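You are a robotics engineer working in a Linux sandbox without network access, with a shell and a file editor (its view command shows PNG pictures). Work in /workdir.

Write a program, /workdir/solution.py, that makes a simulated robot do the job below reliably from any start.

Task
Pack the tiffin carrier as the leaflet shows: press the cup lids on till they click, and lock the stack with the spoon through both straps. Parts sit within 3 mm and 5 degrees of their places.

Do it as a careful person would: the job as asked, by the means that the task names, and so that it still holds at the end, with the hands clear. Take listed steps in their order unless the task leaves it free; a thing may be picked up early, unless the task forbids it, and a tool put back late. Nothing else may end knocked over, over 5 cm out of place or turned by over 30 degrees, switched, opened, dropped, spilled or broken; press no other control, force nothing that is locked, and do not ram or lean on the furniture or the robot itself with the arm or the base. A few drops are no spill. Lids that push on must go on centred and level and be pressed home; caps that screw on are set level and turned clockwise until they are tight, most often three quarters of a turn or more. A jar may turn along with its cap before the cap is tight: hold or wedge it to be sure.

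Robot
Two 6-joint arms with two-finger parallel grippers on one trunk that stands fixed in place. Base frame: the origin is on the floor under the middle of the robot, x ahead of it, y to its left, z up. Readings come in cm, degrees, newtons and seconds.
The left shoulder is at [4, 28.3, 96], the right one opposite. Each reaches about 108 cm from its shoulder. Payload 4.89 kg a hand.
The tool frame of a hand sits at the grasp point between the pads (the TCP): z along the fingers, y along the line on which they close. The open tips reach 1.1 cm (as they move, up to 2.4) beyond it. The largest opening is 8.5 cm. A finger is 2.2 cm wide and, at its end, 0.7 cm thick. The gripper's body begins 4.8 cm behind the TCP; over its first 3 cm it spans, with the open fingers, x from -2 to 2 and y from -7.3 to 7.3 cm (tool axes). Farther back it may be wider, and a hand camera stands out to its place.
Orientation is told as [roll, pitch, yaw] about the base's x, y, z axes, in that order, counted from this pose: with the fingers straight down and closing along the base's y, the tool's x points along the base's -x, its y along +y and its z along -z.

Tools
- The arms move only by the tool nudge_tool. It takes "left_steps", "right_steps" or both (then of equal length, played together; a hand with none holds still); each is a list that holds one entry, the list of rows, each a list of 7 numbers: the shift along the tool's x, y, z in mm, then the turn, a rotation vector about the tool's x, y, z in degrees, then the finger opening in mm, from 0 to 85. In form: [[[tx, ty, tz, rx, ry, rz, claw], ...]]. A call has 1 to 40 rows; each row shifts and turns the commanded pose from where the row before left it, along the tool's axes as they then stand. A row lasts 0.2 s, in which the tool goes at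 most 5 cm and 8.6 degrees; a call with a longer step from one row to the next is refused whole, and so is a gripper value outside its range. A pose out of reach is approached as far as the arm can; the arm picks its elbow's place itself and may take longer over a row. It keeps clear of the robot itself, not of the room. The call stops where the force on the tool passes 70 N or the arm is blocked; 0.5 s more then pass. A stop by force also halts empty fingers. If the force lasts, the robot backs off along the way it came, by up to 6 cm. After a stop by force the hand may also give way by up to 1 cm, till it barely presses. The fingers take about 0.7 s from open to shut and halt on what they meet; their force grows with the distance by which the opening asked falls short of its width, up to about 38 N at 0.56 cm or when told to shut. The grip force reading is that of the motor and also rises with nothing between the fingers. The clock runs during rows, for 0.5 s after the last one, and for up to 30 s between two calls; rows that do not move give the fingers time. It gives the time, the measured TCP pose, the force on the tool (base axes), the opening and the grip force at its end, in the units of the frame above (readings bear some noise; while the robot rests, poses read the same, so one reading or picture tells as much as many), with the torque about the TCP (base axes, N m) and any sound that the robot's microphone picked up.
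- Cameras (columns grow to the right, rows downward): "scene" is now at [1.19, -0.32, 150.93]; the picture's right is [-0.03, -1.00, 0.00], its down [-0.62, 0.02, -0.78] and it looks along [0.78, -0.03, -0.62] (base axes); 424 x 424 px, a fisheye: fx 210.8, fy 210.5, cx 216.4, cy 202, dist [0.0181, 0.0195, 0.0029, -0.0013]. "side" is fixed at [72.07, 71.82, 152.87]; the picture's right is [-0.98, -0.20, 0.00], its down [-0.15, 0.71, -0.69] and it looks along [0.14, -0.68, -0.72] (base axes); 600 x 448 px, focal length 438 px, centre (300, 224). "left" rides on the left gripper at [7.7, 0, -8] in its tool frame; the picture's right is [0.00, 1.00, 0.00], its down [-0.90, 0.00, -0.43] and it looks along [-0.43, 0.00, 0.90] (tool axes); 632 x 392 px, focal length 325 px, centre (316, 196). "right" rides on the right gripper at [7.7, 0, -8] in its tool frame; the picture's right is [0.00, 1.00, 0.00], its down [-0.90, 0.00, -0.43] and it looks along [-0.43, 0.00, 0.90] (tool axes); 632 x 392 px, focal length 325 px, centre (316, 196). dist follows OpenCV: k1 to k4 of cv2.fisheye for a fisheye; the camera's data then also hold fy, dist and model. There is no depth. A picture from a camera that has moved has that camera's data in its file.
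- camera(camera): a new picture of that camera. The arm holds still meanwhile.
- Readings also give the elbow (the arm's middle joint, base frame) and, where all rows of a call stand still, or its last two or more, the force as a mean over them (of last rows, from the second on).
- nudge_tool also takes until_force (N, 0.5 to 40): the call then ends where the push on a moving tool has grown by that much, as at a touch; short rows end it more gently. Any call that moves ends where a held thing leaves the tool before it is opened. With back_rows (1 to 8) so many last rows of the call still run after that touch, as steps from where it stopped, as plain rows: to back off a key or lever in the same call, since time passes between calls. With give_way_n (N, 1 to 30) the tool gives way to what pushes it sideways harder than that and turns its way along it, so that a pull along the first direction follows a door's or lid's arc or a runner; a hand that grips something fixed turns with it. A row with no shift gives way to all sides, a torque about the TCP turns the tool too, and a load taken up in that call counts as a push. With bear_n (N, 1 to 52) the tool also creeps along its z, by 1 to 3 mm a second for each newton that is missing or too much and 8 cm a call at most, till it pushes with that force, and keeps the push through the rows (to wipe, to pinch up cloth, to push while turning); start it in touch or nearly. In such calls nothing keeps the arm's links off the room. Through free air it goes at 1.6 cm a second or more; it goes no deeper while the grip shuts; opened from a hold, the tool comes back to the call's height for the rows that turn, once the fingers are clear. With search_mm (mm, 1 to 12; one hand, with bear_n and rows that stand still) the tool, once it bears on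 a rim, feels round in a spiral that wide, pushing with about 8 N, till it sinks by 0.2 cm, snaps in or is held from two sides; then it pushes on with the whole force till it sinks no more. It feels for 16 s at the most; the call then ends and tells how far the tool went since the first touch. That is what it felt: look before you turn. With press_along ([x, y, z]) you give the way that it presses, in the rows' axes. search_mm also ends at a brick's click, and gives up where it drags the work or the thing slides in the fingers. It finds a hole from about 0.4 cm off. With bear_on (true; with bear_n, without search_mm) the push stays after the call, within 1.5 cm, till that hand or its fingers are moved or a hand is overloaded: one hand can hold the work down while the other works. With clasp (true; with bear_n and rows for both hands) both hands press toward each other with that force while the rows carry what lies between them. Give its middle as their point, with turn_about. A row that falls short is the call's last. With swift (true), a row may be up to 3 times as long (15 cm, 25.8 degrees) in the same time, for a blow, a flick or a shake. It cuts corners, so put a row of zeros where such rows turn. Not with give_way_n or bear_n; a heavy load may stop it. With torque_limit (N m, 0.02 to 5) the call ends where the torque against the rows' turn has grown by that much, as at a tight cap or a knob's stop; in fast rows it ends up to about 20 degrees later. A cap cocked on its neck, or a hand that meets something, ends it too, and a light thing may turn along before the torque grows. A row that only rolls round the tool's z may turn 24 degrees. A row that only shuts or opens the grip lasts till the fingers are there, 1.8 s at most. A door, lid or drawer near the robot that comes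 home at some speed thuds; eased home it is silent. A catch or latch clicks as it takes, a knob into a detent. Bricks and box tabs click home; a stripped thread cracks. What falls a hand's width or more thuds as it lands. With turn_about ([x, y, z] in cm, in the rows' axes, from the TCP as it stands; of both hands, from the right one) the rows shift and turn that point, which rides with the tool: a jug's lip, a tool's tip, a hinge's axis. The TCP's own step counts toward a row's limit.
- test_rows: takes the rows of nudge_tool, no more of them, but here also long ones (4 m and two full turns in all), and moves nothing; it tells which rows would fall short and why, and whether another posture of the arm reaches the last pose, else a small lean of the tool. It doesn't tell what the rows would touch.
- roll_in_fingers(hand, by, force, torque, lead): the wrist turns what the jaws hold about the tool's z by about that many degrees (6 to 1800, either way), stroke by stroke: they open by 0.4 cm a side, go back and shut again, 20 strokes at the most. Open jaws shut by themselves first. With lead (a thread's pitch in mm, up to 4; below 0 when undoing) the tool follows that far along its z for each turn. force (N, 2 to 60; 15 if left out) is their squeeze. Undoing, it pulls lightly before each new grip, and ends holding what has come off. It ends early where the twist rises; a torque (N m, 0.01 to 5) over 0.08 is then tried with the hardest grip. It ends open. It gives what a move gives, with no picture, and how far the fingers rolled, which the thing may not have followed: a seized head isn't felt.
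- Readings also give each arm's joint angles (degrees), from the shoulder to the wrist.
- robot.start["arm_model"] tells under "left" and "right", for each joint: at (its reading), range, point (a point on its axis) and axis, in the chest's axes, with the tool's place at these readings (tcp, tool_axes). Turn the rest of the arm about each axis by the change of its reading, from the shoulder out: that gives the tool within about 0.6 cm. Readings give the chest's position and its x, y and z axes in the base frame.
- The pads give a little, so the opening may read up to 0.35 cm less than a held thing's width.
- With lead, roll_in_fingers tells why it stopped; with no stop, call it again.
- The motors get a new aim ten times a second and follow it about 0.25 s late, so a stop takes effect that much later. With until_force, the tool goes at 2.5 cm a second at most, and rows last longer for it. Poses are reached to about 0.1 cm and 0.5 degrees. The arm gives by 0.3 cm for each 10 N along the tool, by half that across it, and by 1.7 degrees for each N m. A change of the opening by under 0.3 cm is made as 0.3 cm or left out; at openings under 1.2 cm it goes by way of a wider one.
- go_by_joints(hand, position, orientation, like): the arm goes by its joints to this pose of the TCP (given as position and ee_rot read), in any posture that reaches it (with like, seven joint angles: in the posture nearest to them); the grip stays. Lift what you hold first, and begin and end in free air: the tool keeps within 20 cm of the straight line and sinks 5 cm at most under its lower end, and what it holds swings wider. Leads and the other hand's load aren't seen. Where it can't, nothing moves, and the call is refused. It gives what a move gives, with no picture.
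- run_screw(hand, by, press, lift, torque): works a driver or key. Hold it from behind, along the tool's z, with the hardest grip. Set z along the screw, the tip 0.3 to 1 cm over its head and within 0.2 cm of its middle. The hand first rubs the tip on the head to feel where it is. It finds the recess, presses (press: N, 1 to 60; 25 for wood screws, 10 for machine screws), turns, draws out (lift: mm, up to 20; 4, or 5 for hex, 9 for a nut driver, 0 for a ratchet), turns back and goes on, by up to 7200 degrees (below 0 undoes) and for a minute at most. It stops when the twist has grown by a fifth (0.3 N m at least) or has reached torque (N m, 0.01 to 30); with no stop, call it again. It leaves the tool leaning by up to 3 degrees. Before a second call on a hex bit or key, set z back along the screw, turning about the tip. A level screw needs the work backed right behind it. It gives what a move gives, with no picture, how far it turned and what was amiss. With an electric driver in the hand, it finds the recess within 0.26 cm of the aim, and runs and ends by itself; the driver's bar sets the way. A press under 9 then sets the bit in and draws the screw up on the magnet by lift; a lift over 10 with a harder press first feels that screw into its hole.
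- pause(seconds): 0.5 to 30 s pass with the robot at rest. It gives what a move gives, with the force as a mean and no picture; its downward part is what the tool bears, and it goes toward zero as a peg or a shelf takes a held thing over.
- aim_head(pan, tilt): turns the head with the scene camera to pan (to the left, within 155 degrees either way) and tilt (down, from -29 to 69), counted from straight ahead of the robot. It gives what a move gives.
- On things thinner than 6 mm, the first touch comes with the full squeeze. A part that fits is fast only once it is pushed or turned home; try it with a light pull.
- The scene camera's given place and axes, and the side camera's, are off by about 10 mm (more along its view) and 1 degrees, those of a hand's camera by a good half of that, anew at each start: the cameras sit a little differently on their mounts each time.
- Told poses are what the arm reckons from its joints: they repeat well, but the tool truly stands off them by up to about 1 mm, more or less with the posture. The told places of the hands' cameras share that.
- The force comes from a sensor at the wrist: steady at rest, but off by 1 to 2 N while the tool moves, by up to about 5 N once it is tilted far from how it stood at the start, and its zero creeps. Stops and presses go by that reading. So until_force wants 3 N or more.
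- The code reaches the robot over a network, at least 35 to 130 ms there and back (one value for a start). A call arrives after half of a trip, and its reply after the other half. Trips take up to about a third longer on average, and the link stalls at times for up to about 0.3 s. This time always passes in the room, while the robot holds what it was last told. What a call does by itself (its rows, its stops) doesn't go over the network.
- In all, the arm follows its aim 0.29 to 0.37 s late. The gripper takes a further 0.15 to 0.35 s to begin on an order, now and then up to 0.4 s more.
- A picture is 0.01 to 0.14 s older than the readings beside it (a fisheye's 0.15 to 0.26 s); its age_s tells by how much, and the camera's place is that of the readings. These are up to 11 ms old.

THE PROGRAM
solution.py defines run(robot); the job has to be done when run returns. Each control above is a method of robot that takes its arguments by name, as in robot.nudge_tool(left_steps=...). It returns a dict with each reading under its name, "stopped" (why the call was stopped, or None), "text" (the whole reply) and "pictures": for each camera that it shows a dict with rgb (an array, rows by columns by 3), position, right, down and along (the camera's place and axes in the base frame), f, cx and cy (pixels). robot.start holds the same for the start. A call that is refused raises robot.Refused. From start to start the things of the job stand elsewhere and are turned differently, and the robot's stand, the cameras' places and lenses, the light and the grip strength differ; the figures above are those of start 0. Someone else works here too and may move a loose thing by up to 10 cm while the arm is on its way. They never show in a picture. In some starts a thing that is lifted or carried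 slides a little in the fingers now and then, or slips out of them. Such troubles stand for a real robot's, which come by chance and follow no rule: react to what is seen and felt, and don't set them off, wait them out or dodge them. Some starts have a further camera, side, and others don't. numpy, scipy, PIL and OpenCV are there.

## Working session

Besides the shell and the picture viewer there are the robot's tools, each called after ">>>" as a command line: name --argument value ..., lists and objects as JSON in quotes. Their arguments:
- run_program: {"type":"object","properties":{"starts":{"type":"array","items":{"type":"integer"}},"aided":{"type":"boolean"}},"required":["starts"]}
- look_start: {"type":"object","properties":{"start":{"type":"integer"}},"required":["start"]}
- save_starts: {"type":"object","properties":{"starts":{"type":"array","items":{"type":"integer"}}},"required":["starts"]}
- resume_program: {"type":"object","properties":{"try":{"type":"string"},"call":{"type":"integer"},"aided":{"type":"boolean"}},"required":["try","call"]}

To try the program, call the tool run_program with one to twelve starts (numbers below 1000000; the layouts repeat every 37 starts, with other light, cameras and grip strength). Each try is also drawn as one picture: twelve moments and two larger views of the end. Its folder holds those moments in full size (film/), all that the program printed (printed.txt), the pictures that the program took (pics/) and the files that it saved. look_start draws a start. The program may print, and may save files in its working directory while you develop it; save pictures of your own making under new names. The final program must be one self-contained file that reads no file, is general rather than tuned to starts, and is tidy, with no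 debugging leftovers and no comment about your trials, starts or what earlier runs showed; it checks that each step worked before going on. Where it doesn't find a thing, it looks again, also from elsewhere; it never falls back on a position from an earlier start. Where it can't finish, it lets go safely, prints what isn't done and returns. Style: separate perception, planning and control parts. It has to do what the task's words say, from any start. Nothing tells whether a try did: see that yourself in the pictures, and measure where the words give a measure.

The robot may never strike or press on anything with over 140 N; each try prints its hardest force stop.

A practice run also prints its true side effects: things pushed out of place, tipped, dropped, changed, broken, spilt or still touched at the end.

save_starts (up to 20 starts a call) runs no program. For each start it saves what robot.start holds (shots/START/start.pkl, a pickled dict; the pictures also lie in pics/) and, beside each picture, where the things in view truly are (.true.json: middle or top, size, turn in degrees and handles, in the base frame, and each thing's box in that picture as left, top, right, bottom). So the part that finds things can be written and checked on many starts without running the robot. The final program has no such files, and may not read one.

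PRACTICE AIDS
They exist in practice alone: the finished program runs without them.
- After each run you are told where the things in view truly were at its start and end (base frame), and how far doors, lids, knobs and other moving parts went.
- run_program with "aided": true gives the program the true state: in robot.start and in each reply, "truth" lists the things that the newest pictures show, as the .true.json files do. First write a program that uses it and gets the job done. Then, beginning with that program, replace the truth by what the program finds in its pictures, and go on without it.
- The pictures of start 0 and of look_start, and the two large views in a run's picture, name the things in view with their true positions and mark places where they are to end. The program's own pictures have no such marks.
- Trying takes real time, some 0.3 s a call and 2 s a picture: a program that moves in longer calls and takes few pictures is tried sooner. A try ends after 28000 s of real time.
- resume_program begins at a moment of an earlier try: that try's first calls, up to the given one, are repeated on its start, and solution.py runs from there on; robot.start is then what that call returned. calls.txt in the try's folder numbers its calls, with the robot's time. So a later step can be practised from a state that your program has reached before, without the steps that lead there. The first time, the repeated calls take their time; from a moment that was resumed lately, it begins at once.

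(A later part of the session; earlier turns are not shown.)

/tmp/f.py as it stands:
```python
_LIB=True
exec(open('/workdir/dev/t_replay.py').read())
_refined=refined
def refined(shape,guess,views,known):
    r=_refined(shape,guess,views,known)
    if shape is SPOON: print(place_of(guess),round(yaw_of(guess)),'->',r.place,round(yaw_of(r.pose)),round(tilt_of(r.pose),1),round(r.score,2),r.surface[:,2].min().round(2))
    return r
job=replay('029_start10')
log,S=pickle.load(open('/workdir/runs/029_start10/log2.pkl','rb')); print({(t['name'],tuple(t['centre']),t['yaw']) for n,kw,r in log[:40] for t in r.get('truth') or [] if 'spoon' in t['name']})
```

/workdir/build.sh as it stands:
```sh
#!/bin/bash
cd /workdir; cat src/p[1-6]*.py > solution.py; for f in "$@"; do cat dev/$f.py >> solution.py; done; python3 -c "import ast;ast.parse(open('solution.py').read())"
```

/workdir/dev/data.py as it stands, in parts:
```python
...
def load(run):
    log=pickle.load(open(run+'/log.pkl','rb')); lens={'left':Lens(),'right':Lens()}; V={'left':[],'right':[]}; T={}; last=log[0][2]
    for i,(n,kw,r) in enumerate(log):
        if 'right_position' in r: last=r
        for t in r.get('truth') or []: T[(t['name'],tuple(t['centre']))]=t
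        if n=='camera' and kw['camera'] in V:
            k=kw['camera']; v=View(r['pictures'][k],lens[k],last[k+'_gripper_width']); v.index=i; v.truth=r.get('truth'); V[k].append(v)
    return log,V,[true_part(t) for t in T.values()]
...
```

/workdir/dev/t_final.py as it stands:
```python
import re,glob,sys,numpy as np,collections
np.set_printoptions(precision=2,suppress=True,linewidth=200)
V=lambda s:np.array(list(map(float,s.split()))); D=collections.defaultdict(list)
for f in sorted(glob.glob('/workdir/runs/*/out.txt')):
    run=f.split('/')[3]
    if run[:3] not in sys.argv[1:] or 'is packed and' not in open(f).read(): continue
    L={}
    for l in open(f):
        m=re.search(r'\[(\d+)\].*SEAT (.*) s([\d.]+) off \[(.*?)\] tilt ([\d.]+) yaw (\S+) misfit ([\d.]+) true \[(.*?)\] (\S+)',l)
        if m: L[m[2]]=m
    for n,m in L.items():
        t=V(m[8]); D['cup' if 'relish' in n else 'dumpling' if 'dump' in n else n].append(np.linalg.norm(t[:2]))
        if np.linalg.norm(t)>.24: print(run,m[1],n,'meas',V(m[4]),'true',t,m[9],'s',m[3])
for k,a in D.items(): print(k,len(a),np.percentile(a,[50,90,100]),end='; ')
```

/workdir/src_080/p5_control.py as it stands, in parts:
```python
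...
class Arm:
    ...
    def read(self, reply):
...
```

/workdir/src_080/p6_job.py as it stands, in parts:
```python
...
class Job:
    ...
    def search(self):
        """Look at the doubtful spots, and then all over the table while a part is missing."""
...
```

>>> run_program --starts '[181,177,184,185,186,187,188,189,190,191,192,193]' --aided true

```text
start 181: the program ran to its end; ended at 1788 s after 810 calls; force stops 0; side effects: none; picture: runs/080_start181/film.png
truly, at the start (base frame, cm): tiffin frame middle [81.9, 3.5, 83.2], turned 103.0 degrees; deep tiffin tin middle [76.1, 24.4, 78.6], turned 86.0 degrees; tiffin cover middle [71.0, 41.0, 76.6], turned 132.0 degrees; flatbread tin middle [90.6, 40.2, 77.4], turned -34.0 degrees; relish cup middle [71.0, -16.5, 77.1], turned 90.0 degrees; tiffin divider middle [89.7, -36.3, 77.4], turned 0.0 degrees; fried dumpling middle [80.5, -49.4, 75.9], turned -115.0 degrees; relish cup middle [86.4, -22.7, 77.1], turned 15.0 degrees; deep tiffin tin middle [91.2, 21.5, 78.6], turned 88.0 degrees; fried dumpling middle [70.7, -40.4, 77.4], turned -158.0 degrees; tiffin handle middle [92.5, -21.5, 79.1], turned -90.0 degrees; relish cup middle [71.0, -32.1, 77.1], turned 90.0 degrees; fried dumpling middle [85.9, -29.6, 77.4], turned 170.0 degrees; locking spoon middle [98.3, -24.9, 76.7], turned -90.0 degrees; relish cup lid middle [78.7, -16.5, 76.7], turned 90.0 degrees; relish cup lid middle [78.7, -24.3, 76.7], turned 90.0 degrees
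truly, at the end (base frame, cm): tiffin frame middle [75.2, 0.4, 83.2], turned 91.0 degrees; deep tiffin tin middle [75.2, 0.5, 77.4], turned 11.0 degrees; tiffin cover middle [75.3, 0.5, 89.5], turned 47.0 degrees; flatbread tin middle [75.2, 0.4, 87.2], turned -59.0 degrees; relish cup middle [78.3, 0.6, 76.4], turned 80.0 degrees; tiffin divider middle [74.6, 1.6, 82.2], turned 31.0 degrees; fried dumpling middle [76.8, 3.3, 82.2], turned -167.0 degrees; relish cup middle [73.6, 3.1, 76.4], turned 74.0 degrees; deep tiffin tin middle [75.2, 0.5, 82.9], turned 93.0 degrees; fried dumpling middle [76.9, -2.4, 82.2], turned 153.0 degrees; tiffin handle middle [75.3, 0.4, 93.3], turned -89.0 degrees; relish cup middle [73.7, -2.3, 76.4], turned 167.0 degrees; fried dumpling middle [72.0, 0.5, 82.2], turned 170.0 degrees; locking spoon middle [75.4, -1.8, 90.9], turned -89.0 degrees; relish cup lid middle [73.6, 3.1, 78.6], turned 9.0 degrees; relish cup lid middle [78.3, 0.6, 78.6], turned 90.0 degrees
Setback: the dumpling had fallen over.
Setback: the dumpling had fallen over.
The carrier is packed and locked.

start 177: the program ran to its end; ended at 1578 s after 712 calls; force stops 0; side effects: none; picture: runs/080_start177/film.png
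truly, at the start (base frame, cm): tiffin frame middle [78.6, -1.2, 83.2], turned -67.0 degrees; deep tiffin tin middle [73.8, 22.6, 78.6], turned 172.0 degrees; tiffin cover middle [70.5, 43.2, 76.6], turned 150.0 degrees; flatbread tin middle [95.0, 47.4, 77.2], turned 64.0 degrees; relish cup middle [70.4, -15.0, 77.1], turned -39.0 degrees; tiffin divider middle [87.2, -42.7, 77.4], turned 70.0 degrees; fried dumpling middle [85.9, -16.0, 77.4], turned 90.0 degrees; relish cup middle [71.0, -24.3, 77.1], turned 90.0 degrees; deep tiffin tin middle [94.3, 25.3, 78.6], turned 96.0 degrees; fried dumpling middle [96.7, -39.4, 77.4], turned -175.0 degrees; tiffin handle middle [92.5, -21.5, 79.1], turned -90.0 degrees; relish cup middle [70.1, -36.2, 77.1], turned 123.0 degrees; fried dumpling middle [85.9, -29.6, 77.4], turned 170.0 degrees; locking spoon middle [98.3, -25.0, 76.7], turned -90.0 degrees; relish cup lid middle [78.7, -16.5, 76.7], turned 90.0 degrees; relish cup lid middle [78.7, -24.3, 76.7], turned 90.0 degrees
truly, at the end (base frame, cm): tiffin frame middle [75.6, 1.5, 83.2], turned -90.0 degrees; deep tiffin tin middle [75.5, 1.5, 77.4], turned 102.0 degrees; tiffin cover middle [75.6, 1.5, 89.5], turned 149.0 degrees; flatbread tin middle [75.5, 1.5, 87.2], turned -65.0 degrees; relish cup middle [78.6, 1.4, 76.4], turned -50.0 degrees; tiffin divider middle [74.9, 0.4, 82.2], turned 150.0 degrees; fried dumpling middle [77.2, -1.4, 82.2], turned 19.0 degrees; relish cup middle [73.9, 4.2, 76.4], turned 22.0 degrees; deep tiffin tin middle [75.5, 1.5, 82.9], turned 85.0 degrees; fried dumpling middle [72.2, 1.6, 82.2], turned -106.0 degrees; tiffin handle middle [75.6, 1.5, 93.3], turned -91.0 degrees; relish cup middle [73.9, -1.2, 76.4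], turned -162.0 degrees; fried dumpling middle [77.2, 4.4, 82.2], turned -130.0 degrees; locking spoon middle [75.5, -0.8, 90.9], turned -90.0 degrees; relish cup lid middle [78.6, 1.4, 78.6], turned 78.0 degrees; relish cup lid middle [73.9, 4.2, 78.6], turned 15.0 degrees
Setback: the dumpling had to be put where it can be gripped.
The carrier is packed and locked.

start 184: the program ran to its end; ended at 1675 s after 775 calls; force stops 0; side effects: none; picture: runs/080_start184/film.png
truly, at the start (base frame, cm): tiffin frame middle [92.3, -15.6, 83.2], turned -15.0 degrees; deep tiffin tin middle [69.6, 0.5, 78.4], turned -104.0 degrees; tiffin cover middle [69.9, 26.4, 76.6], turned 63.0 degrees; flatbread tin middle [97.0, 25.0, 77.4], turned -6.0 degrees; relish cup middle [71.0, -31.5, 77.1], turned 90.0 degrees; tiffin divider middle [90.2, -59.2, 77.2], turned 21.0 degrees; fried dumpling middle [83.6, -17.6, 75.8], turned 0.0 degrees; relish cup middle [71.0, -39.3, 77.1], turned 90.0 degrees; deep tiffin tin middle [94.7, 0.0, 78.3], turned -180.0 degrees; fried dumpling middle [77.6, -38.3, 77.4], turned 101.0 degrees; tiffin handle middle [92.5, -36.5, 79.1], turned -90.0 degrees; relish cup middle [85.8, -33.1, 77.1], turned -2.0 degrees; fried dumpling middle [85.9, -44.6, 77.4], turned 170.0 degrees; locking spoon middle [98.3, -39.9, 76.7], turned -90.0 degrees; relish cup lid middle [78.4, -46.0, 76.7], turned 2.0 degrees; relish cup lid middle [69.9, -57.0, 76.7], turned -83.0 degrees
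truly, at the end (base frame, cm): tiffin frame middle [81.8, -7.4, 83.2], turned -88.0 degrees; deep tiffin tin middle [81.7, -7.4, 77.4], turned -178.0 degrees; tiffin cover middle [81.7, -7.4, 89.5], turned 58.0 degrees; flatbread tin middle [81.7, -7.4, 87.2], turned -30.0 degrees; relish cup middle [84.9, -7.3, 76.4], turned 135.0 degrees; tiffin divider middle [81.0, -6.2, 82.2], turned 33.0 degrees; fried dumpling middle [83.2, -4.4, 82.2], turned -28.0 degrees; relish cup middle [80.1, -4.7, 76.4], turned 41.0 degrees; deep tiffin tin middle [81.7, -7.4, 82.9], turned -125.0 degrees; fried dumpling middle [83.6, -10.2, 82.2], turned 53.0 degrees; tiffin handle middle [81.7, -7.4, 93.3], turned 92.0 degrees; relish cup middle [80.4, -10.1, 76.4], turned 104.0 degrees; fried dumpling middle [78.5, -7.5, 82.2], turned -177.0 degrees; locking spoon middle [81.8, -9.7, 90.9], turned -87.0 degrees; relish cup lid middle [80.1, -4.7, 78.6], turned 98.0 degrees; relish cup lid middle [84.9, -7.3, 78.6], turned -167.0 degrees
Setback: the lid has swung in the fingers.
The carrier is packed and locked.

start 185: the program ran to its end; ended at 1571 s after 693 calls; force stops 0; side effects: none; picture: runs/080_start185/film.png
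truly, at the start (base frame, cm): tiffin frame middle [86.4, -4.1, 83.2], turned 8.0 degrees; deep tiffin tin middle [80.3, 12.1, 78.6], turned -97.0 degrees; tiffin cover middle [81.2, 34.8, 76.6], turned -106.0 degrees; flatbread tin middle [98.2, 36.1, 77.4], turned -106.0 degrees; relish cup middle [76.0, -21.5, 77.1], turned 90.0 degrees; tiffin divider middle [94.4, -46.2, 77.4], turned 101.0 degrees; fried dumpling middle [90.9, -21.0, 77.4], turned 90.0 degrees; relish cup middle [76.0, -29.3, 77.1], turned 90.0 degrees; deep tiffin tin middle [97.1, 16.7, 78.6], turned 88.0 degrees; fried dumpling middle [87.6, -28.4, 77.4], turned -155.0 degrees; tiffin handle middle [97.5, -26.5, 79.1], turned -90.0 degrees; relish cup middle [76.0, -37.1, 77.1], turned 90.0 degrees; fried dumpling middle [90.9, -34.6, 77.4], turned 170.0 degrees; locking spoon middle [103.3, -30.0, 76.7], turned -90.0 degrees; relish cup lid middle [83.7, -21.5, 76.7], turned 90.0 degrees; relish cup lid middle [80.6, -46.3, 76.7], turned -54.0 degrees
truly, at the end (base frame, cm): tiffin frame middle [80.4, -6.5, 83.2], turned 89.0 degrees; deep tiffin tin middle [80.4, -6.6, 77.4], turned 176.0 degrees; tiffin cover middle [80.3, -6.5, 89.5], turned -84.0 degrees; flatbread tin middle [80.4, -6.5, 87.2], turned -133.0 degrees; relish cup middle [83.5, -6.6, 76.4], turned 63.0 degrees; tiffin divider middle [79.7, -7.7, 82.2], turned 150.0 degrees; fried dumpling middle [82.0, -3.8, 82.2], turned 138.0 degrees; relish cup middle [78.9, -3.8, 76.4], turned 8.0 degrees; deep tiffin tin middle [80.4, -6.5, 82.9], turned 102.0 degrees; fried dumpling middle [82.0, -9.4, 82.2], turned 144.0 degrees; tiffin handle middle [80.4, -6.4, 93.3], turned -91.0 degrees; relish cup middle [78.8,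 -9.2, 76.4], turned 169.0 degrees; fried dumpling middle [77.1, -6.4, 82.2], turned -91.0 degrees; locking spoon middle [80.4, -8.7, 90.9], turned -91.0 degrees; relish cup lid middle [78.9, -3.8, 78.6], turned 40.0 degrees; relish cup lid middle [83.5, -6.6, 78.6], turned -1.0 degrees
The carrier is packed and locked.

start 186: the program ran to its end; ended at 1577 s after 702 calls; force stops 0; side effects: none; picture: runs/080_start186/film.png
truly, at the start (base frame, cm): tiffin frame middle [65.8, -54.6, 83.2], turned 169.0 degrees; deep tiffin tin middle [66.8, -28.7, 78.6], turned 26.0 degrees; tiffin cover middle [83.6, -18.0, 76.6], turned 40.0 degrees; flatbread tin middle [97.4, -27.7, 77.4], turned -8.0 degrees; relish cup middle [31.3, -80.8, 77.1], turned -134.0 degrees; tiffin divider middle [36.8, -87.8, 77.4], turned -126.0 degrees; fried dumpling middle [50.6, -63.4, 77.4], turned 45.0 degrees; relish cup middle [34.1, -58.9, 77.1], turned 45.0 degrees; deep tiffin tin middle [81.8, -40.0, 78.6], turned 40.0 degrees; fried dumpling middle [45.8, -68.3, 77.4], turned 85.0 degrees; tiffin handle middle [51.4, -72.0, 79.1], turned -135.0 degrees; relish cup middle [25.7, -75.4, 77.1], turned -65.0 degrees; fried dumpling middle [28.9, -65.1, 77.4], turned -151.0 degrees; locking spoon middle [53.1, -78.5, 76.7], turned -135.0 degrees; relish cup lid middle [45.1, -58.7, 76.7], turned 45.0 degrees; relish cup lid middle [39.6, -64.3, 76.7], turned 45.0 degrees
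truly, at the end (base frame, cm): tiffin frame middle [55.5, -43.7, 83.2], turned -135.0 degrees; deep tiffin tin middle [55.6, -43.8, 77.4], turned 55.0 degrees; tiffin cover middle [55.6, -43.7, 89.5], turned 30.0 degrees; flatbread tin middle [55.5, -43.8, 87.2], turned 61.0 degrees; relish cup middle [57.7, -45.9, 76.4], turned -107.0 degrees; tiffin divider middle [55.9, -42.4, 82.2], turned -14.0 degrees; fried dumpling middle [58.8, -42.8, 82.2], turned 130.0 degrees; relish cup middle [56.4, -40.7, 76.4], turned -3.0 degrees; deep tiffin tin middle [55.6, -43.7, 82.9], turned 60.0 degrees; fried dumpling middle [53.2, -41.4, 82.2], turned 90.0 degrees; tiffin handle middle [55.5, -43.8, 93.3], turned 46.0 degrees; relish cup middle [52.6, -44.6, 76.4], turned 23.0 degrees; fried dumpling middle [54.7, -46.9, 82.2], turned -5.0 degrees; locking spoon middle [54.0, -45.3, 90.9], turned -134.0 degrees; relish cup lid middle [57.7, -45.9, 78.6], turned 43.0 degrees; relish cup lid middle [56.4, -40.7, 78.6], turned -12.0 degrees
Setback: the cup isn't where it was.
The carrier is packed and locked.

start 187: the program ran to its end; ended at 1603 s after 725 calls; force stops 0; side effects: none; picture: runs/080_start187/film.png
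truly, at the start (base frame, cm): tiffin frame middle [83.4, 4.6, 83.2], turned -35.0 degrees; deep tiffin tin middle [74.0, 25.7, 78.6], turned 56.0 degrees; tiffin cover middle [76.0, 44.1, 76.6], turned 105.0 degrees; flatbread tin middle [97.0, 45.5, 77.4], turned -163.0 degrees; relish cup middle [69.8, -32.1, 77.1], turned -130.0 degrees; tiffin divider middle [87.5, -46.4, 76.5], turned -138.0 degrees; fried dumpling middle [77.0, -41.2, 77.4], turned -85.0 degrees; relish cup middle [71.0, -24.3, 77.1], turned 90.0 degrees; deep tiffin tin middle [92.0, 27.5, 78.6], turned 101.0 degrees; fried dumpling middle [85.9, -22.8, 77.4], turned 130.0 degrees; tiffin handle middle [92.5, -21.5, 79.1], turned -90.0 degrees; relish cup middle [69.8, -41.9, 77.1], turned -97.0 degrees; fried dumpling middle [84.8, -15.8, 77.4], turned 3.0 degrees; locking spoon middle [98.3, -25.0, 76.7], turned -90.0 degrees; relish cup lid middle [78.7, -16.5, 76.7], turned 90.0 degrees; relish cup lid middle [78.7, -24.3, 76.7], turned 90.0 degrees
truly, at the end (base frame, cm): tiffin frame middle [74.9, 1.7, 83.2], turned -89.0 degrees; deep tiffin tin middle [74.9, 1.7, 77.4], turned -13.0 degrees; tiffin cover middle [74.9, 1.7, 89.5], turned 77.0 degrees; flatbread tin middle [74.8, 1.8, 87.2], turned 77.0 degrees; relish cup middle [77.9, 1.7, 76.4], turned -140.0 degrees; tiffin divider middle [76.2, 1.7, 82.2], turned -90.0 degrees; fried dumpling middle [76.6, -1.2, 82.2], turned -134.0 degrees; relish cup middle [73.3, 4.5, 76.4], turned 24.0 degrees; deep tiffin tin middle [74.8, 1.7, 82.9], turned 92.0 degrees; fried dumpling middle [71.4, 1.7, 82.2], turned 132.0 degrees; tiffin handle middle [74.9, 1.7, 93.3], turned -89.0 degrees; relish cup middle [73.2, -1.1, 76.4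], turned -39.0 degrees; fried dumpling middle [76.5, 4.5, 82.2], turned 75.0 degrees; locking spoon middle [75.0, -0.6, 90.9], turned -90.0 degrees; relish cup lid middle [73.3, 4.5, 78.6], turned 4.0 degrees; relish cup lid middle [77.9, 1.7, 78.6], turned 89.0 degrees
Setback: the cup slipped out of the fingers.
Setback: the lid isn't where it was.
The carrier is packed and locked.

start 188: the program ran to its end; ended at 1601 s after 710 calls; force stops 0; side effects: none; picture: runs/080_start188/film.png
truly, at the start (base frame, cm): tiffin frame middle [77.9, -7.9, 83.2], turned -35.0 degrees; deep tiffin tin middle [65.4, 11.5, 78.6], turned -168.0 degrees; tiffin cover middle [66.2, 28.5, 76.6], turned 175.0 degrees; flatbread tin middle [83.8, 40.8, 77.3], turned 44.0 degrees; relish cup middle [65.3, -38.7, 77.1], turned 18.0 degrees; tiffin divider middle [80.4, -47.4, 77.4], turned -7.0 degrees; fried dumpling middle [80.7, -21.6, 77.4], turned 90.0 degrees; relish cup middle [65.9, -29.9, 77.1], turned 90.0 degrees; deep tiffin tin middle [82.9, 15.7, 78.6], turned -130.0 degrees; fried dumpling middle [80.8, -28.4, 77.4], turned 130.0 degrees; tiffin handle middle [87.4, -27.1, 79.1], turned -90.0 degrees; relish cup middle [64.8, -47.7, 77.1], turned -10.0 degrees; fried dumpling middle [93.0, -47.5, 77.4], turned -60.0 degrees; locking spoon middle [93.2, -30.6, 76.7], turned -90.0 degrees; relish cup lid middle [73.5, -22.1, 76.7], turned 90.0 degrees; relish cup lid middle [73.6, -29.9, 76.7], turned 90.0 degrees
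truly, at the end (base frame, cm): tiffin frame middle [69.7, -5.5, 83.2], turned -88.0 degrees; deep tiffin tin middle [69.6, -5.6, 77.4], turned 133.0 degrees; tiffin cover middle [69.6, -5.6, 89.5], turned -143.0 degrees; flatbread tin middle [69.7, -5.5, 87.2], turned -3.0 degrees; relish cup middle [72.8, -5.5, 76.4], turned 31.0 degrees; tiffin divider middle [68.9, -4.4, 82.2], turned 32.0 degrees; fried dumpling middle [71.2, -2.7, 82.2], turned 141.0 degrees; relish cup middle [68.0, -2.9, 76.4], turned 30.0 degrees; deep tiffin tin middle [69.6, -5.6, 82.9], turned -179.0 degrees; fried dumpling middle [71.4, -8.4, 82.2], turned 42.0 degrees; tiffin handle middle [69.6, -5.6, 93.3], turned -88.0 degrees; relish cup middle [68.2, -8.3, 76.4], turned 70.0 degrees; fried dumpling middle [66.3, -5.7, 82.2], turned 51.0 degrees; locking spoon middle [69.7, -7.9, 90.9], turned -88.0 degrees; relish cup lid middle [68.0, -2.9, 78.6], turned 9.0 degrees; relish cup lid middle [72.8, -5.5, 78.6], turned 92.0 degrees
Setback: the frame isn't where it was.
The carrier is packed and locked.

start 189: the program ran to its end; ended at 1738 s after 779 calls; force stops 0; side effects: none; picture: runs/080_start189/film.png
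truly, at the start (base frame, cm): tiffin frame middle [88.1, -3.3, 83.2], turned -159.0 degrees; deep tiffin tin middle [64.6, 11.1, 78.6], turned 64.0 degrees; tiffin cover middle [67.0, 39.9, 76.4], turned -11.0 degrees; flatbread tin middle [89.7, 35.5, 77.4], turned -143.0 degrees; relish cup middle [66.0, -21.5, 77.1], turned 90.0 degrees; tiffin divider middle [73.1, -47.9, 77.4], turned -140.0 degrees; fried dumpling middle [88.8, -47.6, 77.4], turned -110.0 degrees; relish cup middle [66.0, -29.3, 77.1], turned 90.0 degrees; deep tiffin tin middle [86.8, 15.4, 78.6], turned 88.0 degrees; fried dumpling middle [80.9, -27.8, 77.4], turned 130.0 degrees; tiffin handle middle [87.5, -26.5, 79.1], turned -90.0 degrees; relish cup middle [66.0, -37.1, 77.1], turned 90.0 degrees; fried dumpling middle [87.2, -40.6, 77.4], turned 117.0 degrees; locking spoon middle [93.3, -29.9, 76.7], turned -90.0 degrees; relish cup lid middle [80.9, -17.1, 76.0], turned -9.0 degrees; relish cup lid middle [73.7, -29.3, 76.7], turned 90.0 degrees
truly, at the end (base frame, cm): tiffin frame middle [70.5, -6.0, 83.2], turned -89.0 degrees; deep tiffin tin middle [70.5, -6.0, 77.4], turned 4.0 degrees; tiffin cover middle [70.4, -6.0, 89.5], turned -62.0 degrees; flatbread tin middle [70.5, -6.0, 87.2], turned -174.0 degrees; relish cup middle [73.5, -5.9, 76.4], turned 64.0 degrees; tiffin divider middle [71.8, -5.9, 82.2], turned -89.0 degrees; fried dumpling middle [67.1, -6.0, 82.2], turned -59.0 degrees; relish cup middle [68.9, -3.3, 76.4], turned 8.0 degrees; deep tiffin tin middle [70.4, -6.0, 82.9], turned 66.0 degrees; fried dumpling middle [72.1, -8.9, 82.2], turned 72.0 degrees; tiffin handle middle [70.5, -6.1, 93.3], turned -89.0 degrees; relish cup middle [68.9, -8.7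, 76.4], turned 160.0 degrees; fried dumpling middle [72.1, -3.1, 82.2], turned -172.0 degrees; locking spoon middle [70.5, -8.4, 90.9], turned -89.0 degrees; relish cup lid middle [68.9, -8.7, 78.6], turned 139.0 degrees; relish cup lid middle [73.5, -5.9, 78.6], turned 95.0 degrees
The carrier is packed and locked.

start 190: the program ran to its end; ended at 1626 s after 740 calls; force stops 0; side effects: none; picture: runs/080_start190/film.png
truly, at the start (base frame, cm): tiffin frame middle [86.7, -4.2, 83.2], turned -108.0 degrees; deep tiffin tin middle [65.9, 19.6, 78.6], turned -114.0 degrees; tiffin cover middle [69.2, 40.1, 76.6], turned 123.0 degrees; flatbread tin middle [88.9, 42.0, 77.4], turned -161.0 degrees; relish cup middle [65.0, -22.1, 77.1], turned -62.0 degrees; tiffin divider middle [88.2, -47.2, 77.4], turned -174.0 degrees; fried dumpling middle [74.2, -21.0, 77.4], turned -81.0 degrees; relish cup middle [65.9, -28.9, 77.1], turned 90.0 degrees; deep tiffin tin middle [83.0, 17.6, 78.6], turned -179.0 degrees; fried dumpling middle [80.3, -21.7, 77.4], turned -69.0 degrees; tiffin handle middle [87.4, -26.0, 79.1], turned -90.0 degrees; relish cup middle [69.0, -36.7, 77.1], turned -80.0 degrees; fried dumpling middle [75.8, -39.7, 77.4], turned 66.0 degrees; locking spoon middle [93.2, -29.4, 76.7], turned -90.0 degrees; relish cup lid middle [64.9, -43.1, 76.7], turned -89.0 degrees; relish cup lid middle [73.0, -29.8, 76.7], turned 180.0 degrees
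truly, at the end (base frame, cm): tiffin frame middle [70.0, -1.7, 83.2], turned -89.0 degrees; deep tiffin tin middle [70.0, -1.8, 77.4], turned 178.0 degrees; tiffin cover middle [70.0, -1.8, 89.5], turned 75.0 degrees; flatbread tin middle [70.0, -1.9, 87.2], turned 161.0 degrees; relish cup middle [73.1, -1.8, 76.4], turned -26.0 degrees; tiffin divider middle [71.3, -1.8, 82.2], turned -88.0 degrees; fried dumpling middle [71.7, -4.6, 82.2], turned -151.0 degrees; relish cup middle [68.4, 0.8, 76.4], turned 26.0 degrees; deep tiffin tin middle [70.0, -1.8, 82.9], turned 133.0 degrees; fried dumpling middle [66.7, -1.9, 82.2], turned -77.0 degrees; tiffin handle middle [69.9, -1.8, 93.3], turned -89.0 degrees; relish cup middle [68.5, -4.5, 76.4], turned -10.0 degrees; fried dumpling middle [71.6, 1.1, 82.2], turned 136.0 degrees; locking spoon middle [69.9, -4.2, 90.9], turned -89.0 degrees; relish cup lid middle [73.1, -1.8, 78.6], turned -49.0 degrees; relish cup lid middle [68.4, 0.8, 78.6], turned 111.0 degrees
Setback: the frame isn't where it was.
Setback: the lid slipped out of the fingers.
The carrier is packed and locked.

start 191: the program ran to its end; ended at 1769 s after 772 calls; force stops 0; side effects: none; picture: runs/080_start191/film.png
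truly, at the start (base frame, cm): tiffin frame middle [75.9, -6.5, 83.2], turned -54.0 degrees; deep tiffin tin middle [69.4, 13.9, 78.6], turned 151.0 degrees; tiffin cover middle [65.5, 41.8, 76.6], turned -159.0 degrees; flatbread tin middle [83.3, 42.0, 77.4], turned -164.0 degrees; relish cup middle [64.9, -21.5, 77.1], turned 91.0 degrees; tiffin divider middle [83.9, -41.1, 77.4], turned 1.0 degrees; fried dumpling middle [79.8, -20.8, 77.4], turned 91.0 degrees; relish cup middle [65.0, -29.3, 77.1], turned 91.0 degrees; deep tiffin tin middle [85.6, 11.8, 78.3], turned -179.0 degrees; fried dumpling middle [79.9, -27.6, 77.4], turned 131.0 degrees; tiffin handle middle [86.5, -26.2, 79.1], turned -89.0 degrees; relish cup middle [70.8, -38.1, 77.1], turned 33.0 degrees; fried dumpling middle [80.0, -34.4, 77.4], turned 171.0 degrees; locking spoon middle [92.3, -29.6, 76.7], turned -89.0 degrees; relish cup lid middle [72.6, -21.4, 76.7], turned 91.0 degrees; relish cup lid middle [72.7, -29.2, 76.7], turned 91.0 degrees
truly, at the end (base frame, cm): tiffin frame middle [69.1, -4.5, 83.2], turned -89.0 degrees; deep tiffin tin middle [69.1, -4.5, 77.4], turned 92.0 degrees; tiffin cover middle [69.1, -4.4, 89.5], turned 152.0 degrees; flatbread tin middle [69.0, -4.5, 87.2], turned 147.0 degrees; relish cup middle [72.2, -4.5, 76.4], turned 67.0 degrees; tiffin divider middle [68.4, -3.3, 82.2], turned 31.0 degrees; fried dumpling middle [65.8, -4.5, 82.2], turned 80.0 degrees; relish cup middle [67.4, -1.7, 76.4], turned 31.0 degrees; deep tiffin tin middle [69.1, -4.4, 82.9], turned 92.0 degrees; fried dumpling middle [70.6, -1.6, 82.2], turned 162.0 degrees; tiffin handle middle [69.0, -4.4, 93.3], turned -90.0 degrees; relish cup middle [67.6, -7.3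, 76.4], turned 102.0 degrees; fried dumpling middle [70.6, -7.2, 82.2], turned 80.0 degrees; locking spoon middle [69.0, -6.9, 90.9], turned -89.0 degrees; relish cup lid middle [67.6, -7.3, 78.6], turned 148.0 degrees; relish cup lid middle [67.4, -1.7, 78.6], turned 27.0 degrees
Setback: the divider slipped out of the fingers.
Setback: the divider slipped out of the fingers.
The carrier is packed and locked.

start 192: the program ran to its end; ended at 1648 s after 742 calls; force stops 0; side effects: none; picture: runs/080_start192/film.png
truly, at the start (base frame, cm): tiffin frame middle [79.2, -4.4, 83.2], turned -62.0 degrees; deep tiffin tin middle [68.9, 16.8, 78.6], turned -158.0 degrees; tiffin cover middle [67.4, 41.5, 76.6], turned 173.0 degrees; flatbread tin middle [87.3, 38.1, 77.4], turned 34.0 degrees; relish cup middle [66.0, -21.5, 77.1], turned 90.0 degrees; tiffin divider middle [84.7, -41.3, 77.4], turned 0.0 degrees; fried dumpling middle [82.0, -25.2, 77.4], turned 14.0 degrees; relish cup middle [64.9, -44.1, 77.1], turned 87.0 degrees; deep tiffin tin middle [85.6, 20.4, 78.6], turned 93.0 degrees; fried dumpling middle [66.7, -30.0, 77.4], turned 33.0 degrees; tiffin handle middle [87.5, -26.5, 79.1], turned -90.0 degrees; relish cup middle [72.0, -40.5, 77.1], turned -61.0 degrees; fried dumpling middle [80.9, -34.6, 77.4], turned 170.0 degrees; locking spoon middle [93.3, -29.9, 76.7], turned -90.0 degrees; relish cup lid middle [75.9, -17.6, 76.3], turned -129.0 degrees; relish cup lid middle [73.7, -29.3, 76.7], turned 90.0 degrees
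truly, at the end (base frame, cm): tiffin frame middle [69.4, -3.3, 83.2], turned -88.0 degrees; deep tiffin tin middle [69.4, -3.3, 77.4], turned 140.0 degrees; tiffin cover middle [69.4, -3.3, 89.5], turned 131.0 degrees; flatbread tin middle [69.4, -3.4, 87.2], turned -8.0 degrees; relish cup middle [72.5, -3.2, 76.4], turned 87.0 degrees; tiffin divider middle [68.6, -2.3, 82.2], turned 32.0 degrees; fried dumpling middle [66.0, -3.6, 82.2], turned 18.0 degrees; relish cup middle [67.8, -0.7, 76.4], turned 44.0 degrees; deep tiffin tin middle [69.4, -3.4, 82.9], turned 43.0 degrees; fried dumpling middle [71.1, -6.2, 82.2], turned -24.0 degrees; tiffin handle middle [69.4, -3.4, 93.3], turned -88.0 degrees; relish cup middle [68.0, -6.2, 76.4], turned 13.0 degrees; fried dumpling middle [70.9, -0.5, 82.2], turned -128.0 degrees; locking spoon middle [69.5, -5.6, 90.9], turned -87.0 degrees; relish cup lid middle [68.0, -6.2, 78.6], turned 96.0 degrees; relish cup lid middle [72.5, -3.2, 78.6], turned 58.0 degrees
Setback: the deep tin isn't where it was.
The carrier is packed and locked.

start 193: the program ran to its end; ended at 1635 s after 727 calls; force stops 0; side effects: none; picture: runs/080_start193/film.png
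truly, at the start (base frame, cm): tiffin frame middle [72.3, -2.3, 83.2], turned 4.0 degrees; deep tiffin tin middle [71.5, 19.0, 78.6], turned 89.0 degrees; tiffin cover middle [65.0, 38.0, 76.6], turned -55.0 degrees; flatbread tin middle [87.4, 34.4, 77.4], turned 89.0 degrees; relish cup middle [66.0, -21.5, 77.1], turned 90.0 degrees; tiffin divider middle [85.6, -49.5, 77.4], turned -173.0 degrees; fried dumpling middle [80.9, -21.0, 77.4], turned 90.0 degrees; relish cup middle [66.0, -29.3, 77.1], turned 90.0 degrees; deep tiffin tin middle [87.1, 18.8, 78.6], turned 89.0 degrees; fried dumpling middle [80.7, -34.8, 77.4], turned 167.0 degrees; tiffin handle middle [87.5, -26.5, 79.1], turned -90.0 degrees; relish cup middle [74.6, -49.8, 76.5], turned 170.0 degrees; fried dumpling middle [65.5, -38.9, 77.4], turned 53.0 degrees; locking spoon middle [93.3, -29.9, 76.7], turned -90.0 degrees; relish cup lid middle [74.2, -19.3, 76.7], turned -43.0 degrees; relish cup lid middle [73.7, -29.3, 76.7], turned 90.0 degrees
truly, at the end (base frame, cm): tiffin frame middle [70.4, -3.5, 83.2], turned -88.0 degrees; deep tiffin tin middle [70.4, -3.5, 77.4], turned 21.0 degrees; tiffin cover middle [70.4, -3.5, 89.5], turned -59.0 degrees; flatbread tin middle [70.4, -3.5, 87.2], turned 54.0 degrees; relish cup middle [73.5, -3.5, 76.4], turned 68.0 degrees; tiffin divider middle [71.8, -3.4, 82.2], turned -88.0 degrees; fried dumpling middle [67.2, -3.6, 82.2], turned 79.0 degrees; relish cup middle [68.7, -0.8, 76.4], turned 32.0 degrees; deep tiffin tin middle [70.4, -3.5, 82.9], turned 65.0 degrees; fried dumpling middle [72.0, -0.6, 82.2], turned -132.0 degrees; tiffin handle middle [70.4, -3.6, 93.3], turned -88.0 degrees; relish cup middle [69.0, -6.3, 76.4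], turned -66.0 degrees; fried dumpling middle [72.2, -6.4, 82.2], turned 5.0 degrees; locking spoon middle [70.5, -5.8, 90.9], turned -89.0 degrees; relish cup lid middle [69.0, -6.3, 78.6], turned -56.0 degrees; relish cup lid middle [68.7, -0.8, 78.6], turned 31.0 degrees
Setback: the deep tin slipped out of the fingers.
The carrier is packed and locked.
```

```bash
cd /workdir; ./build.sh; OMP_NUM_THREADS=1 python3 dev/t_final.py 080 2>&1 | fold -w 200; echo; grep -B4 -A6 "divider slipped" runs/080_start191/out.txt | cut -c1-180 | head -40; grep -B8 -A3 "swung" runs/080_start184/out.txt | cut -c1-180; grep -h "SEAT dumpling" runs/080*/out.txt | awk '$NF!=0' | cut -c1-150 | head
```

```text
080_start190 737 spoon meas [ 0.02 -0.03 -0.03] true [ 0.23 -0.14  0.12] 0 s 0.65
first deep tin 12 [0.1  0.14 0.14]; cup 36 [0.1  0.16 0.22]; second deep tin 12 [0.1  0.1  0.14]; divider 12 [0.07 0.17 0.17]; dumpling 36 [0.11 0.18 0.21]; flatbread tin 12 [0.1  0.14 0.14]; cover 12
 [0.1  0.14 0.14]; handle 12 [0.1 0.1 0.1]; spoon 12 [0.11 0.19 0.27]; 
[340]   stock
[340] PICK divider [ 84.01 -42.45  75.6 ] right slant 0 merit 1.68 t=672 sim=811
[347]    follow 2 True divider s0.69 tilt 0.0/0 err [ 0.08 -0.04  0.  ] yaw -0.3 raw s0.69 z 75.62 t 0.3
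[351]    REPLY stopped in row 7 (right hand): the held thing left the tool; the commanded pose is now the measured one 
Setback: the divider slipped out of the fingers.
[359]    stack 3 stack s0.60 tilt 0.0/0 err [0.02 0.06 0.21] yaw -0.3
[359] look over [ 84.02 -42.51  83.31] ['divider']
[370]    now missing [] divider s0.67 tilt 0.8/0 err [ 0.05 -0.06  0.09] yaw -0.5
[370]   stock
[370] PICK divider [ 84.09 -42.31  75.69] right slant 0 merit 1.68 t=716 sim=868
[375]    follow 2 True divider s0.67 tilt 0.0/0 err [ 0.04 -0.08  0.  ] yaw -0.5 raw s0.68 z 75.61 t 0.4
[379]    REPLY stopped in row 10 (right hand): the held thing left the tool; the commanded pose is now the measured one 
Setback: the divider slipped out of the fingers.
[387]    stack 3 stack s0.61 tilt 0.0/0 err [0.02 0.07 0.24] yaw -0.5
[387] look over [ 84.06 -42.36  85.04] ['divider']
[398]    now missing [] divider s0.67 tilt 0.6/0 err [ 0.14 -0.04  0.05] yaw -0.3
[398]   stock
[398] PICK divider [ 84.11 -42.19  75.65] right slant 0 merit 1.68 t=752 sim=919
[403]    follow 2 True divider s0.69 tilt 0.0/0 err [ 0.13 -0.08  0.  ] yaw -0.3 raw s0.69 z 75.62 t 0.3
[252]    held lid s0.45 tilt 0.5/1 err [ 0.04 -0.1   0.06] moved [ 0.07 -0.01  0.   -0.    0.    0.11]
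[252]    stack 1 stack s0.59 tilt 0.0/0 err [ 0.   -0.09  0.12] yaw 0.0
[256]    held lid s0.47 tilt 0.3/1 err [-0.01 -0.12 -0.03] moved [ 0.01 -0.    0.   -0.   -0.    0.14]
[256]    stack 2 stack s0.54 tilt 0.0/0 err [-0.01 -0.01 -0.09] yaw 0.0
[258]    lowered 2.45 miss [ 0.07 -0.02  2.45] F [-0.3 -0.6  0.1] w 1.35
[260]    held lid s0.78 tilt 0.3/11 err [-0.07 -0.2  -0.01] moved [-0. -0.  0. -0. -0. -0.]
[262]    lowered 2.12 miss [-0.    0.06  2.12] F [-0.2 -0.7  0.2] w 1.35
[264]    held lid s0.58 tilt 18.2/19 err [-0.01  0.28  0.06] moved [  0.57  -0.     0.1   -0.51 -18.24  -0.01]
Setback: the lid has swung in the fingers.
[270]    held lid s0.58 tilt 0.2/1 err [-0.07  0.04  0.01] moved [ 0.   -0.01 -0.   -0.   -0.   -0.03]
[273]    lowered 0.06 miss [ 0.06 -0.03  0.06] F [-0.5  0.1  0.8] w 1.35
[284]    stack 3 stack s0.59 tilt 0.0/0 err [0.02 0.01 0.06] yaw -0.0
```

```bash
cd /workdir; cat > /tmp/t7.py <<'EOF'
import re,glob,sys,numpy as np,collections
np.set_printoptions(precision=3,suppress=True,linewidth=200)
V=lambda s:np.array(list(map(float,s.split()))); D=collections.defaultdict(list)
for f in sorted(glob.glob('/workdir/runs/*/out.txt')):
    run=f.split('/')[3]
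    if run[:3] not in ('067','073','077','079','080') or 'is packed and' not in open(f).read(): continue
    L={}
    for l in open(f):
        m=re.search(r'\[(\d+)\].*SEAT (.*) s([\d.]+) off \[(.*?)\] tilt ([\d.]+) yaw (\S+) misfit ([\d.]+) true \[(.*?)\] (\S+)',l)
        if m: L[m[2]]=m
    for n,m in L.items(): D[n].append([*V(m[4])[:2],*V(m[8])[:2]])
for k,a in D.items():
    a=np.array(a); print(f'{k:16s}',len(a),'meas',a[:,:2].mean(0),a[:,:2].std(0),'true',a[:,2:].mean(0),a[:,2:].std(0),'corr',np.corrcoef(a[:,0],a[:,2])[0,1].round(2),np.corrcoef(a[:,1],a[:,3])[0,1].round(2))
EOF
python3 /tmp/t7.py; grep -l "2\.27" dev/*.py notes* 2>/dev/null; ls; python3 - <<'EOF'
import json,glob
f=sorted(glob.glob('/workdir/shots/0/**/*scene*.true.json',recursive=True)+glob.glob('/workdir/start0/pics/*.json'))
print(f[:8])
EOF
```

```text
first deep tin   52 meas [0.013 0.009] [0.061 0.059] true [-0.004  0.018] [0.062 0.065] corr 0.67 0.62
green relish     52 meas [ 0.018 -0.044] [0.058 0.052] true [ 0.022 -0.032] [0.063 0.064] corr 0.61 0.48
red relish       52 meas [-0.024 -0.037] [0.056 0.056] true [-0.004 -0.033] [0.072 0.067] corr 0.7 0.71
yellow relish    52 meas [ 0.021 -0.017] [0.05  0.053] true [ 0.027 -0.012] [0.066 0.073] corr 0.72 0.5
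second deep tin  52 meas [-0.009  0.02 ] [0.05  0.062] true [ 0.004 -0.01 ] [0.067 0.076] corr 0.6 0.55
divider          52 meas [ 0.003 -0.021] [0.054 0.047] true [ 0.002 -0.003] [0.079 0.073] corr 0.78 0.55
dumpling 1       52 meas [ 0.007 -0.023] [0.056 0.054] true [ 0.007 -0.022] [0.072 0.09 ] corr 0.67 0.59
dumpling 2       52 meas [ 0.026 -0.028] [0.064 0.044] true [ 0.024 -0.025] [0.082 0.083] corr 0.81 0.69
dumpling 3       52 meas [0.001 0.011] [0.045 0.062] true [ 0.006 -0.018] [0.083 0.081] corr 0.65 0.66
flatbread tin    52 meas [0.006 0.018] [0.058 0.053] true [ 0.016 -0.018] [0.072 0.074] corr 0.68 0.61
cover            52 meas [-0.018  0.073] [0.055 0.059] true [ 0.014 -0.01 ] [0.067 0.073] corr 0.49 0.61
handle           52 meas [ 0.045 -0.011] [0.047 0.044] true [0.033 0.014] [0.054 0.055] corr 0.48 0.1
spoon            52 meas [ 0.006 -0.011] [0.053 0.062] true [0.063 0.009] [0.065 0.083] corr 0.56 0.57
build.sh
dev
pics
runs
shots
solution.py
src
src_022
src_029
src_038
src_044
src_048
src_051
src_063
src_066
src_067
src_072
src_073
src_077
src_078
src_080
start0
tools_summ.py
['/workdir/shots/0/pics/000_scene.true.json', '/workdir/start0/pics/000_left.json', '/workdir/start0/pics/000_right.json', '/workdir/start0/pics/000_scene.json', '/workdir/start0/pics/000_side.json']
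```

```bash
cd /workdir; python3 - <<'EOF'
import json
d=json.load(open('/workdir/shots/0/pics/000_scene.true.json'))
print(type(d), d.keys() if isinstance(d,dict) else len(d))
L=d if isinstance(d,list) else [x for v in d.values() if isinstance(v,list) for x in v]
for t in L:
    if 'spoon' in str(t) or 'frame' in str(t) or 'place' in str(t): print(str(t)[:700])
EOF
grep -n "2\.27\|2\.2\b\|2\.3\b" src_0{22,29,38,44}/p4_planning.py | cut -c1-160; ls pics | head -50
```

```text
<class 'dict'> dict_keys(['time_s', 'things'])
{'name': 'tiffin frame', 'centre': [86.4, -4.1, 83.2], 'size': [13.1, 12.5, 18.5], 'yaw': 8.0, 'tilt': 0, 'foot_top_z': [74.0, 92.5], 'box': [206, 175, 229, 220]}
{'name': 'locking spoon', 'centre': [103.3, -30.0, 76.7], 'size': [21.5, 3.2, 0.8], 'yaw': -90.0, 'tilt': 0, 'foot_top_z': [76.3, 77.1]}
src_022/p4_planning.py:26:LOCK = Step("spoon", SPOON, pose([2.27, 0, 16.85]))
src_029/p4_planning.py:26:LOCK = Step("spoon", SPOON, pose([2.27, 0, 16.85]))
src_038/p4_planning.py:26:LOCK = Step("spoon", SPOON, pose([2.27, 0, 16.93]))
src_044/p4_planning.py:27:LOCK = Step("spoon", SPOON, pose([2.27, 0, 16.93]))
a.png
b.png
leaf_003_right.png
leaf_006_right.png
leaf_008_right.png
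leaf_010_right.png
leaf_012_right.png
leaf_014_right.png
leaf_017_right.png
leaf_019_right.png
leaf_025_left.png
leaf_027_left.png
leaf_030_left.png
leaf_032_left.png
leaf_034_left.png
leaf_037_left.png
m1.png
m2.png
s_14.png
s_21.png
s_23.png
scenes.png
sides.png
t119.png
t121.png
```

```bash
cd /workdir; python3 - <<'EOF'
import re,glob,collections
C=collections.Counter(); H=collections.defaultdict(list)
for f in sorted(glob.glob('/workdir/runs/*/out.txt')):
    run=f.split('/')[3]
    if run[:3] not in ('056','064','067','073','077','079','080'): continue
    cur=None; first=False
    for l in open(f):
        m=re.search(r'PICK (.*?) \[',l)
        if m: cur=m[1]; first=True
        m=re.search(r'\[(\d+)\]\s+lowered (\S+)',l)
        if m and first:
            first=False; C[cur]+=1
            if float(m[2])>.45: H[cur].append((run,m[1],float(m[2])))
for k in C: print(k,C[k],len(H[k]),H[k][:14])
EOF
grep -B14 -A3 "swung" runs/080_start184/out.txt | head -10 | cut -c1-180
```

```text
frame 77 1 [('080_start190', '71', 1.24)]
deep tin 154 1 [('073_start151', '355', 0.5)]
cup 231 0 []
lid 231 2 [('080_start184', '258', 2.45), ('080_start184', '324', 0.58)]
divider 79 4 [('056_start121', '362', 5.04), ('064_start125', '365', 5.04), ('067_start139', '410', 2.22), ('067_start141', '503', 2.05)]
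dumpling 232 0 []
flatbread tin 77 0 []
cover 77 3 [('073_start149', '571', 1.62), ('073_start157', '591', 1.87), ('077_start162', '598', 0.47)]
handle 74 10 [('056_start112', '557', 1.93), ('056_start119', '551', 1.27), ('056_start123', '548', 1.53), ('064_start126', '581', 1.36), ('064_start129', '645', 2.4), ('064_start134', '710', 1.98), ('067_start147', '639', 1.92), ('077_start165', '640', 1.52), ('077_start168', '676', 1.92), ('080_start190', '660', 1.91)]
closed cup 1 0 []
lying handle 2 0 []
rolled dumpling 6 0 []
[239]   SEAT red relish s0.81 off [-0.07 -0.06 -0.13] tilt 1.1 yaw 0.0 misfit 0.35 true [ 0.03 -0.06  0.  ] 0
[239]   SEAT yellow relish s0.84 off [-0.1  -0.01 -0.12] tilt 0.4 yaw -0.0 misfit 0.32 true [-0.04  0.06  0.  ] 0
[239]   SEAT green relish s0.66 off [ 0.03  0.01 -0.17] tilt 0.2 yaw -0.0 misfit 0.37 true [0.11 0.1  0.  ] 0
[239]   stock
[239] PICK lid [ 78.46 -45.87  75.6 ] right slant 14 merit 0.67 t=477 sim=560
[244]    follow 2 True lid s0.78 tilt 0.0/0 err [-0.04  0.11 -0.  ] raw s0.78 z 75.58 t 0.1
[252]    held lid s0.45 tilt 0.5/1 err [ 0.04 -0.1   0.06] moved [ 0.07 -0.01  0.   -0.    0.    0.11]
[252]    stack 1 stack s0.59 tilt 0.0/0 err [ 0.   -0.09  0.12] yaw 0.0
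[256]    held lid s0.47 tilt 0.3/1 err [-0.01 -0.12 -0.03] moved [ 0.01 -0.    0.   -0.   -0.    0.14]
[256]    stack 2 stack s0.54 tilt 0.0/0 err [-0.01 -0.01 -0.09] yaw 0.0
```

```bash
cd /workdir; sed -i 's/pose(\[2.27, 0, 16.93\])/pose([2.2, 0, 16.93])/' src/p4_planning.py; ./build.sh; cp -r src src_081; grep -n 'LOCK = ' solution.py; awk 'length>115' solution.py; grep -n -i "truth\|open(\|pickle\|dev only\|debug" solution.py; python3 -m pyflakes solution.py 2>&1 | head; wc -l solution.py
```

```text
1059:LOCK = Step("spoon", SPOON, pose([2.2, 0, 16.93]))
python3.13: No module named pyflakes
2328 solution.py
```

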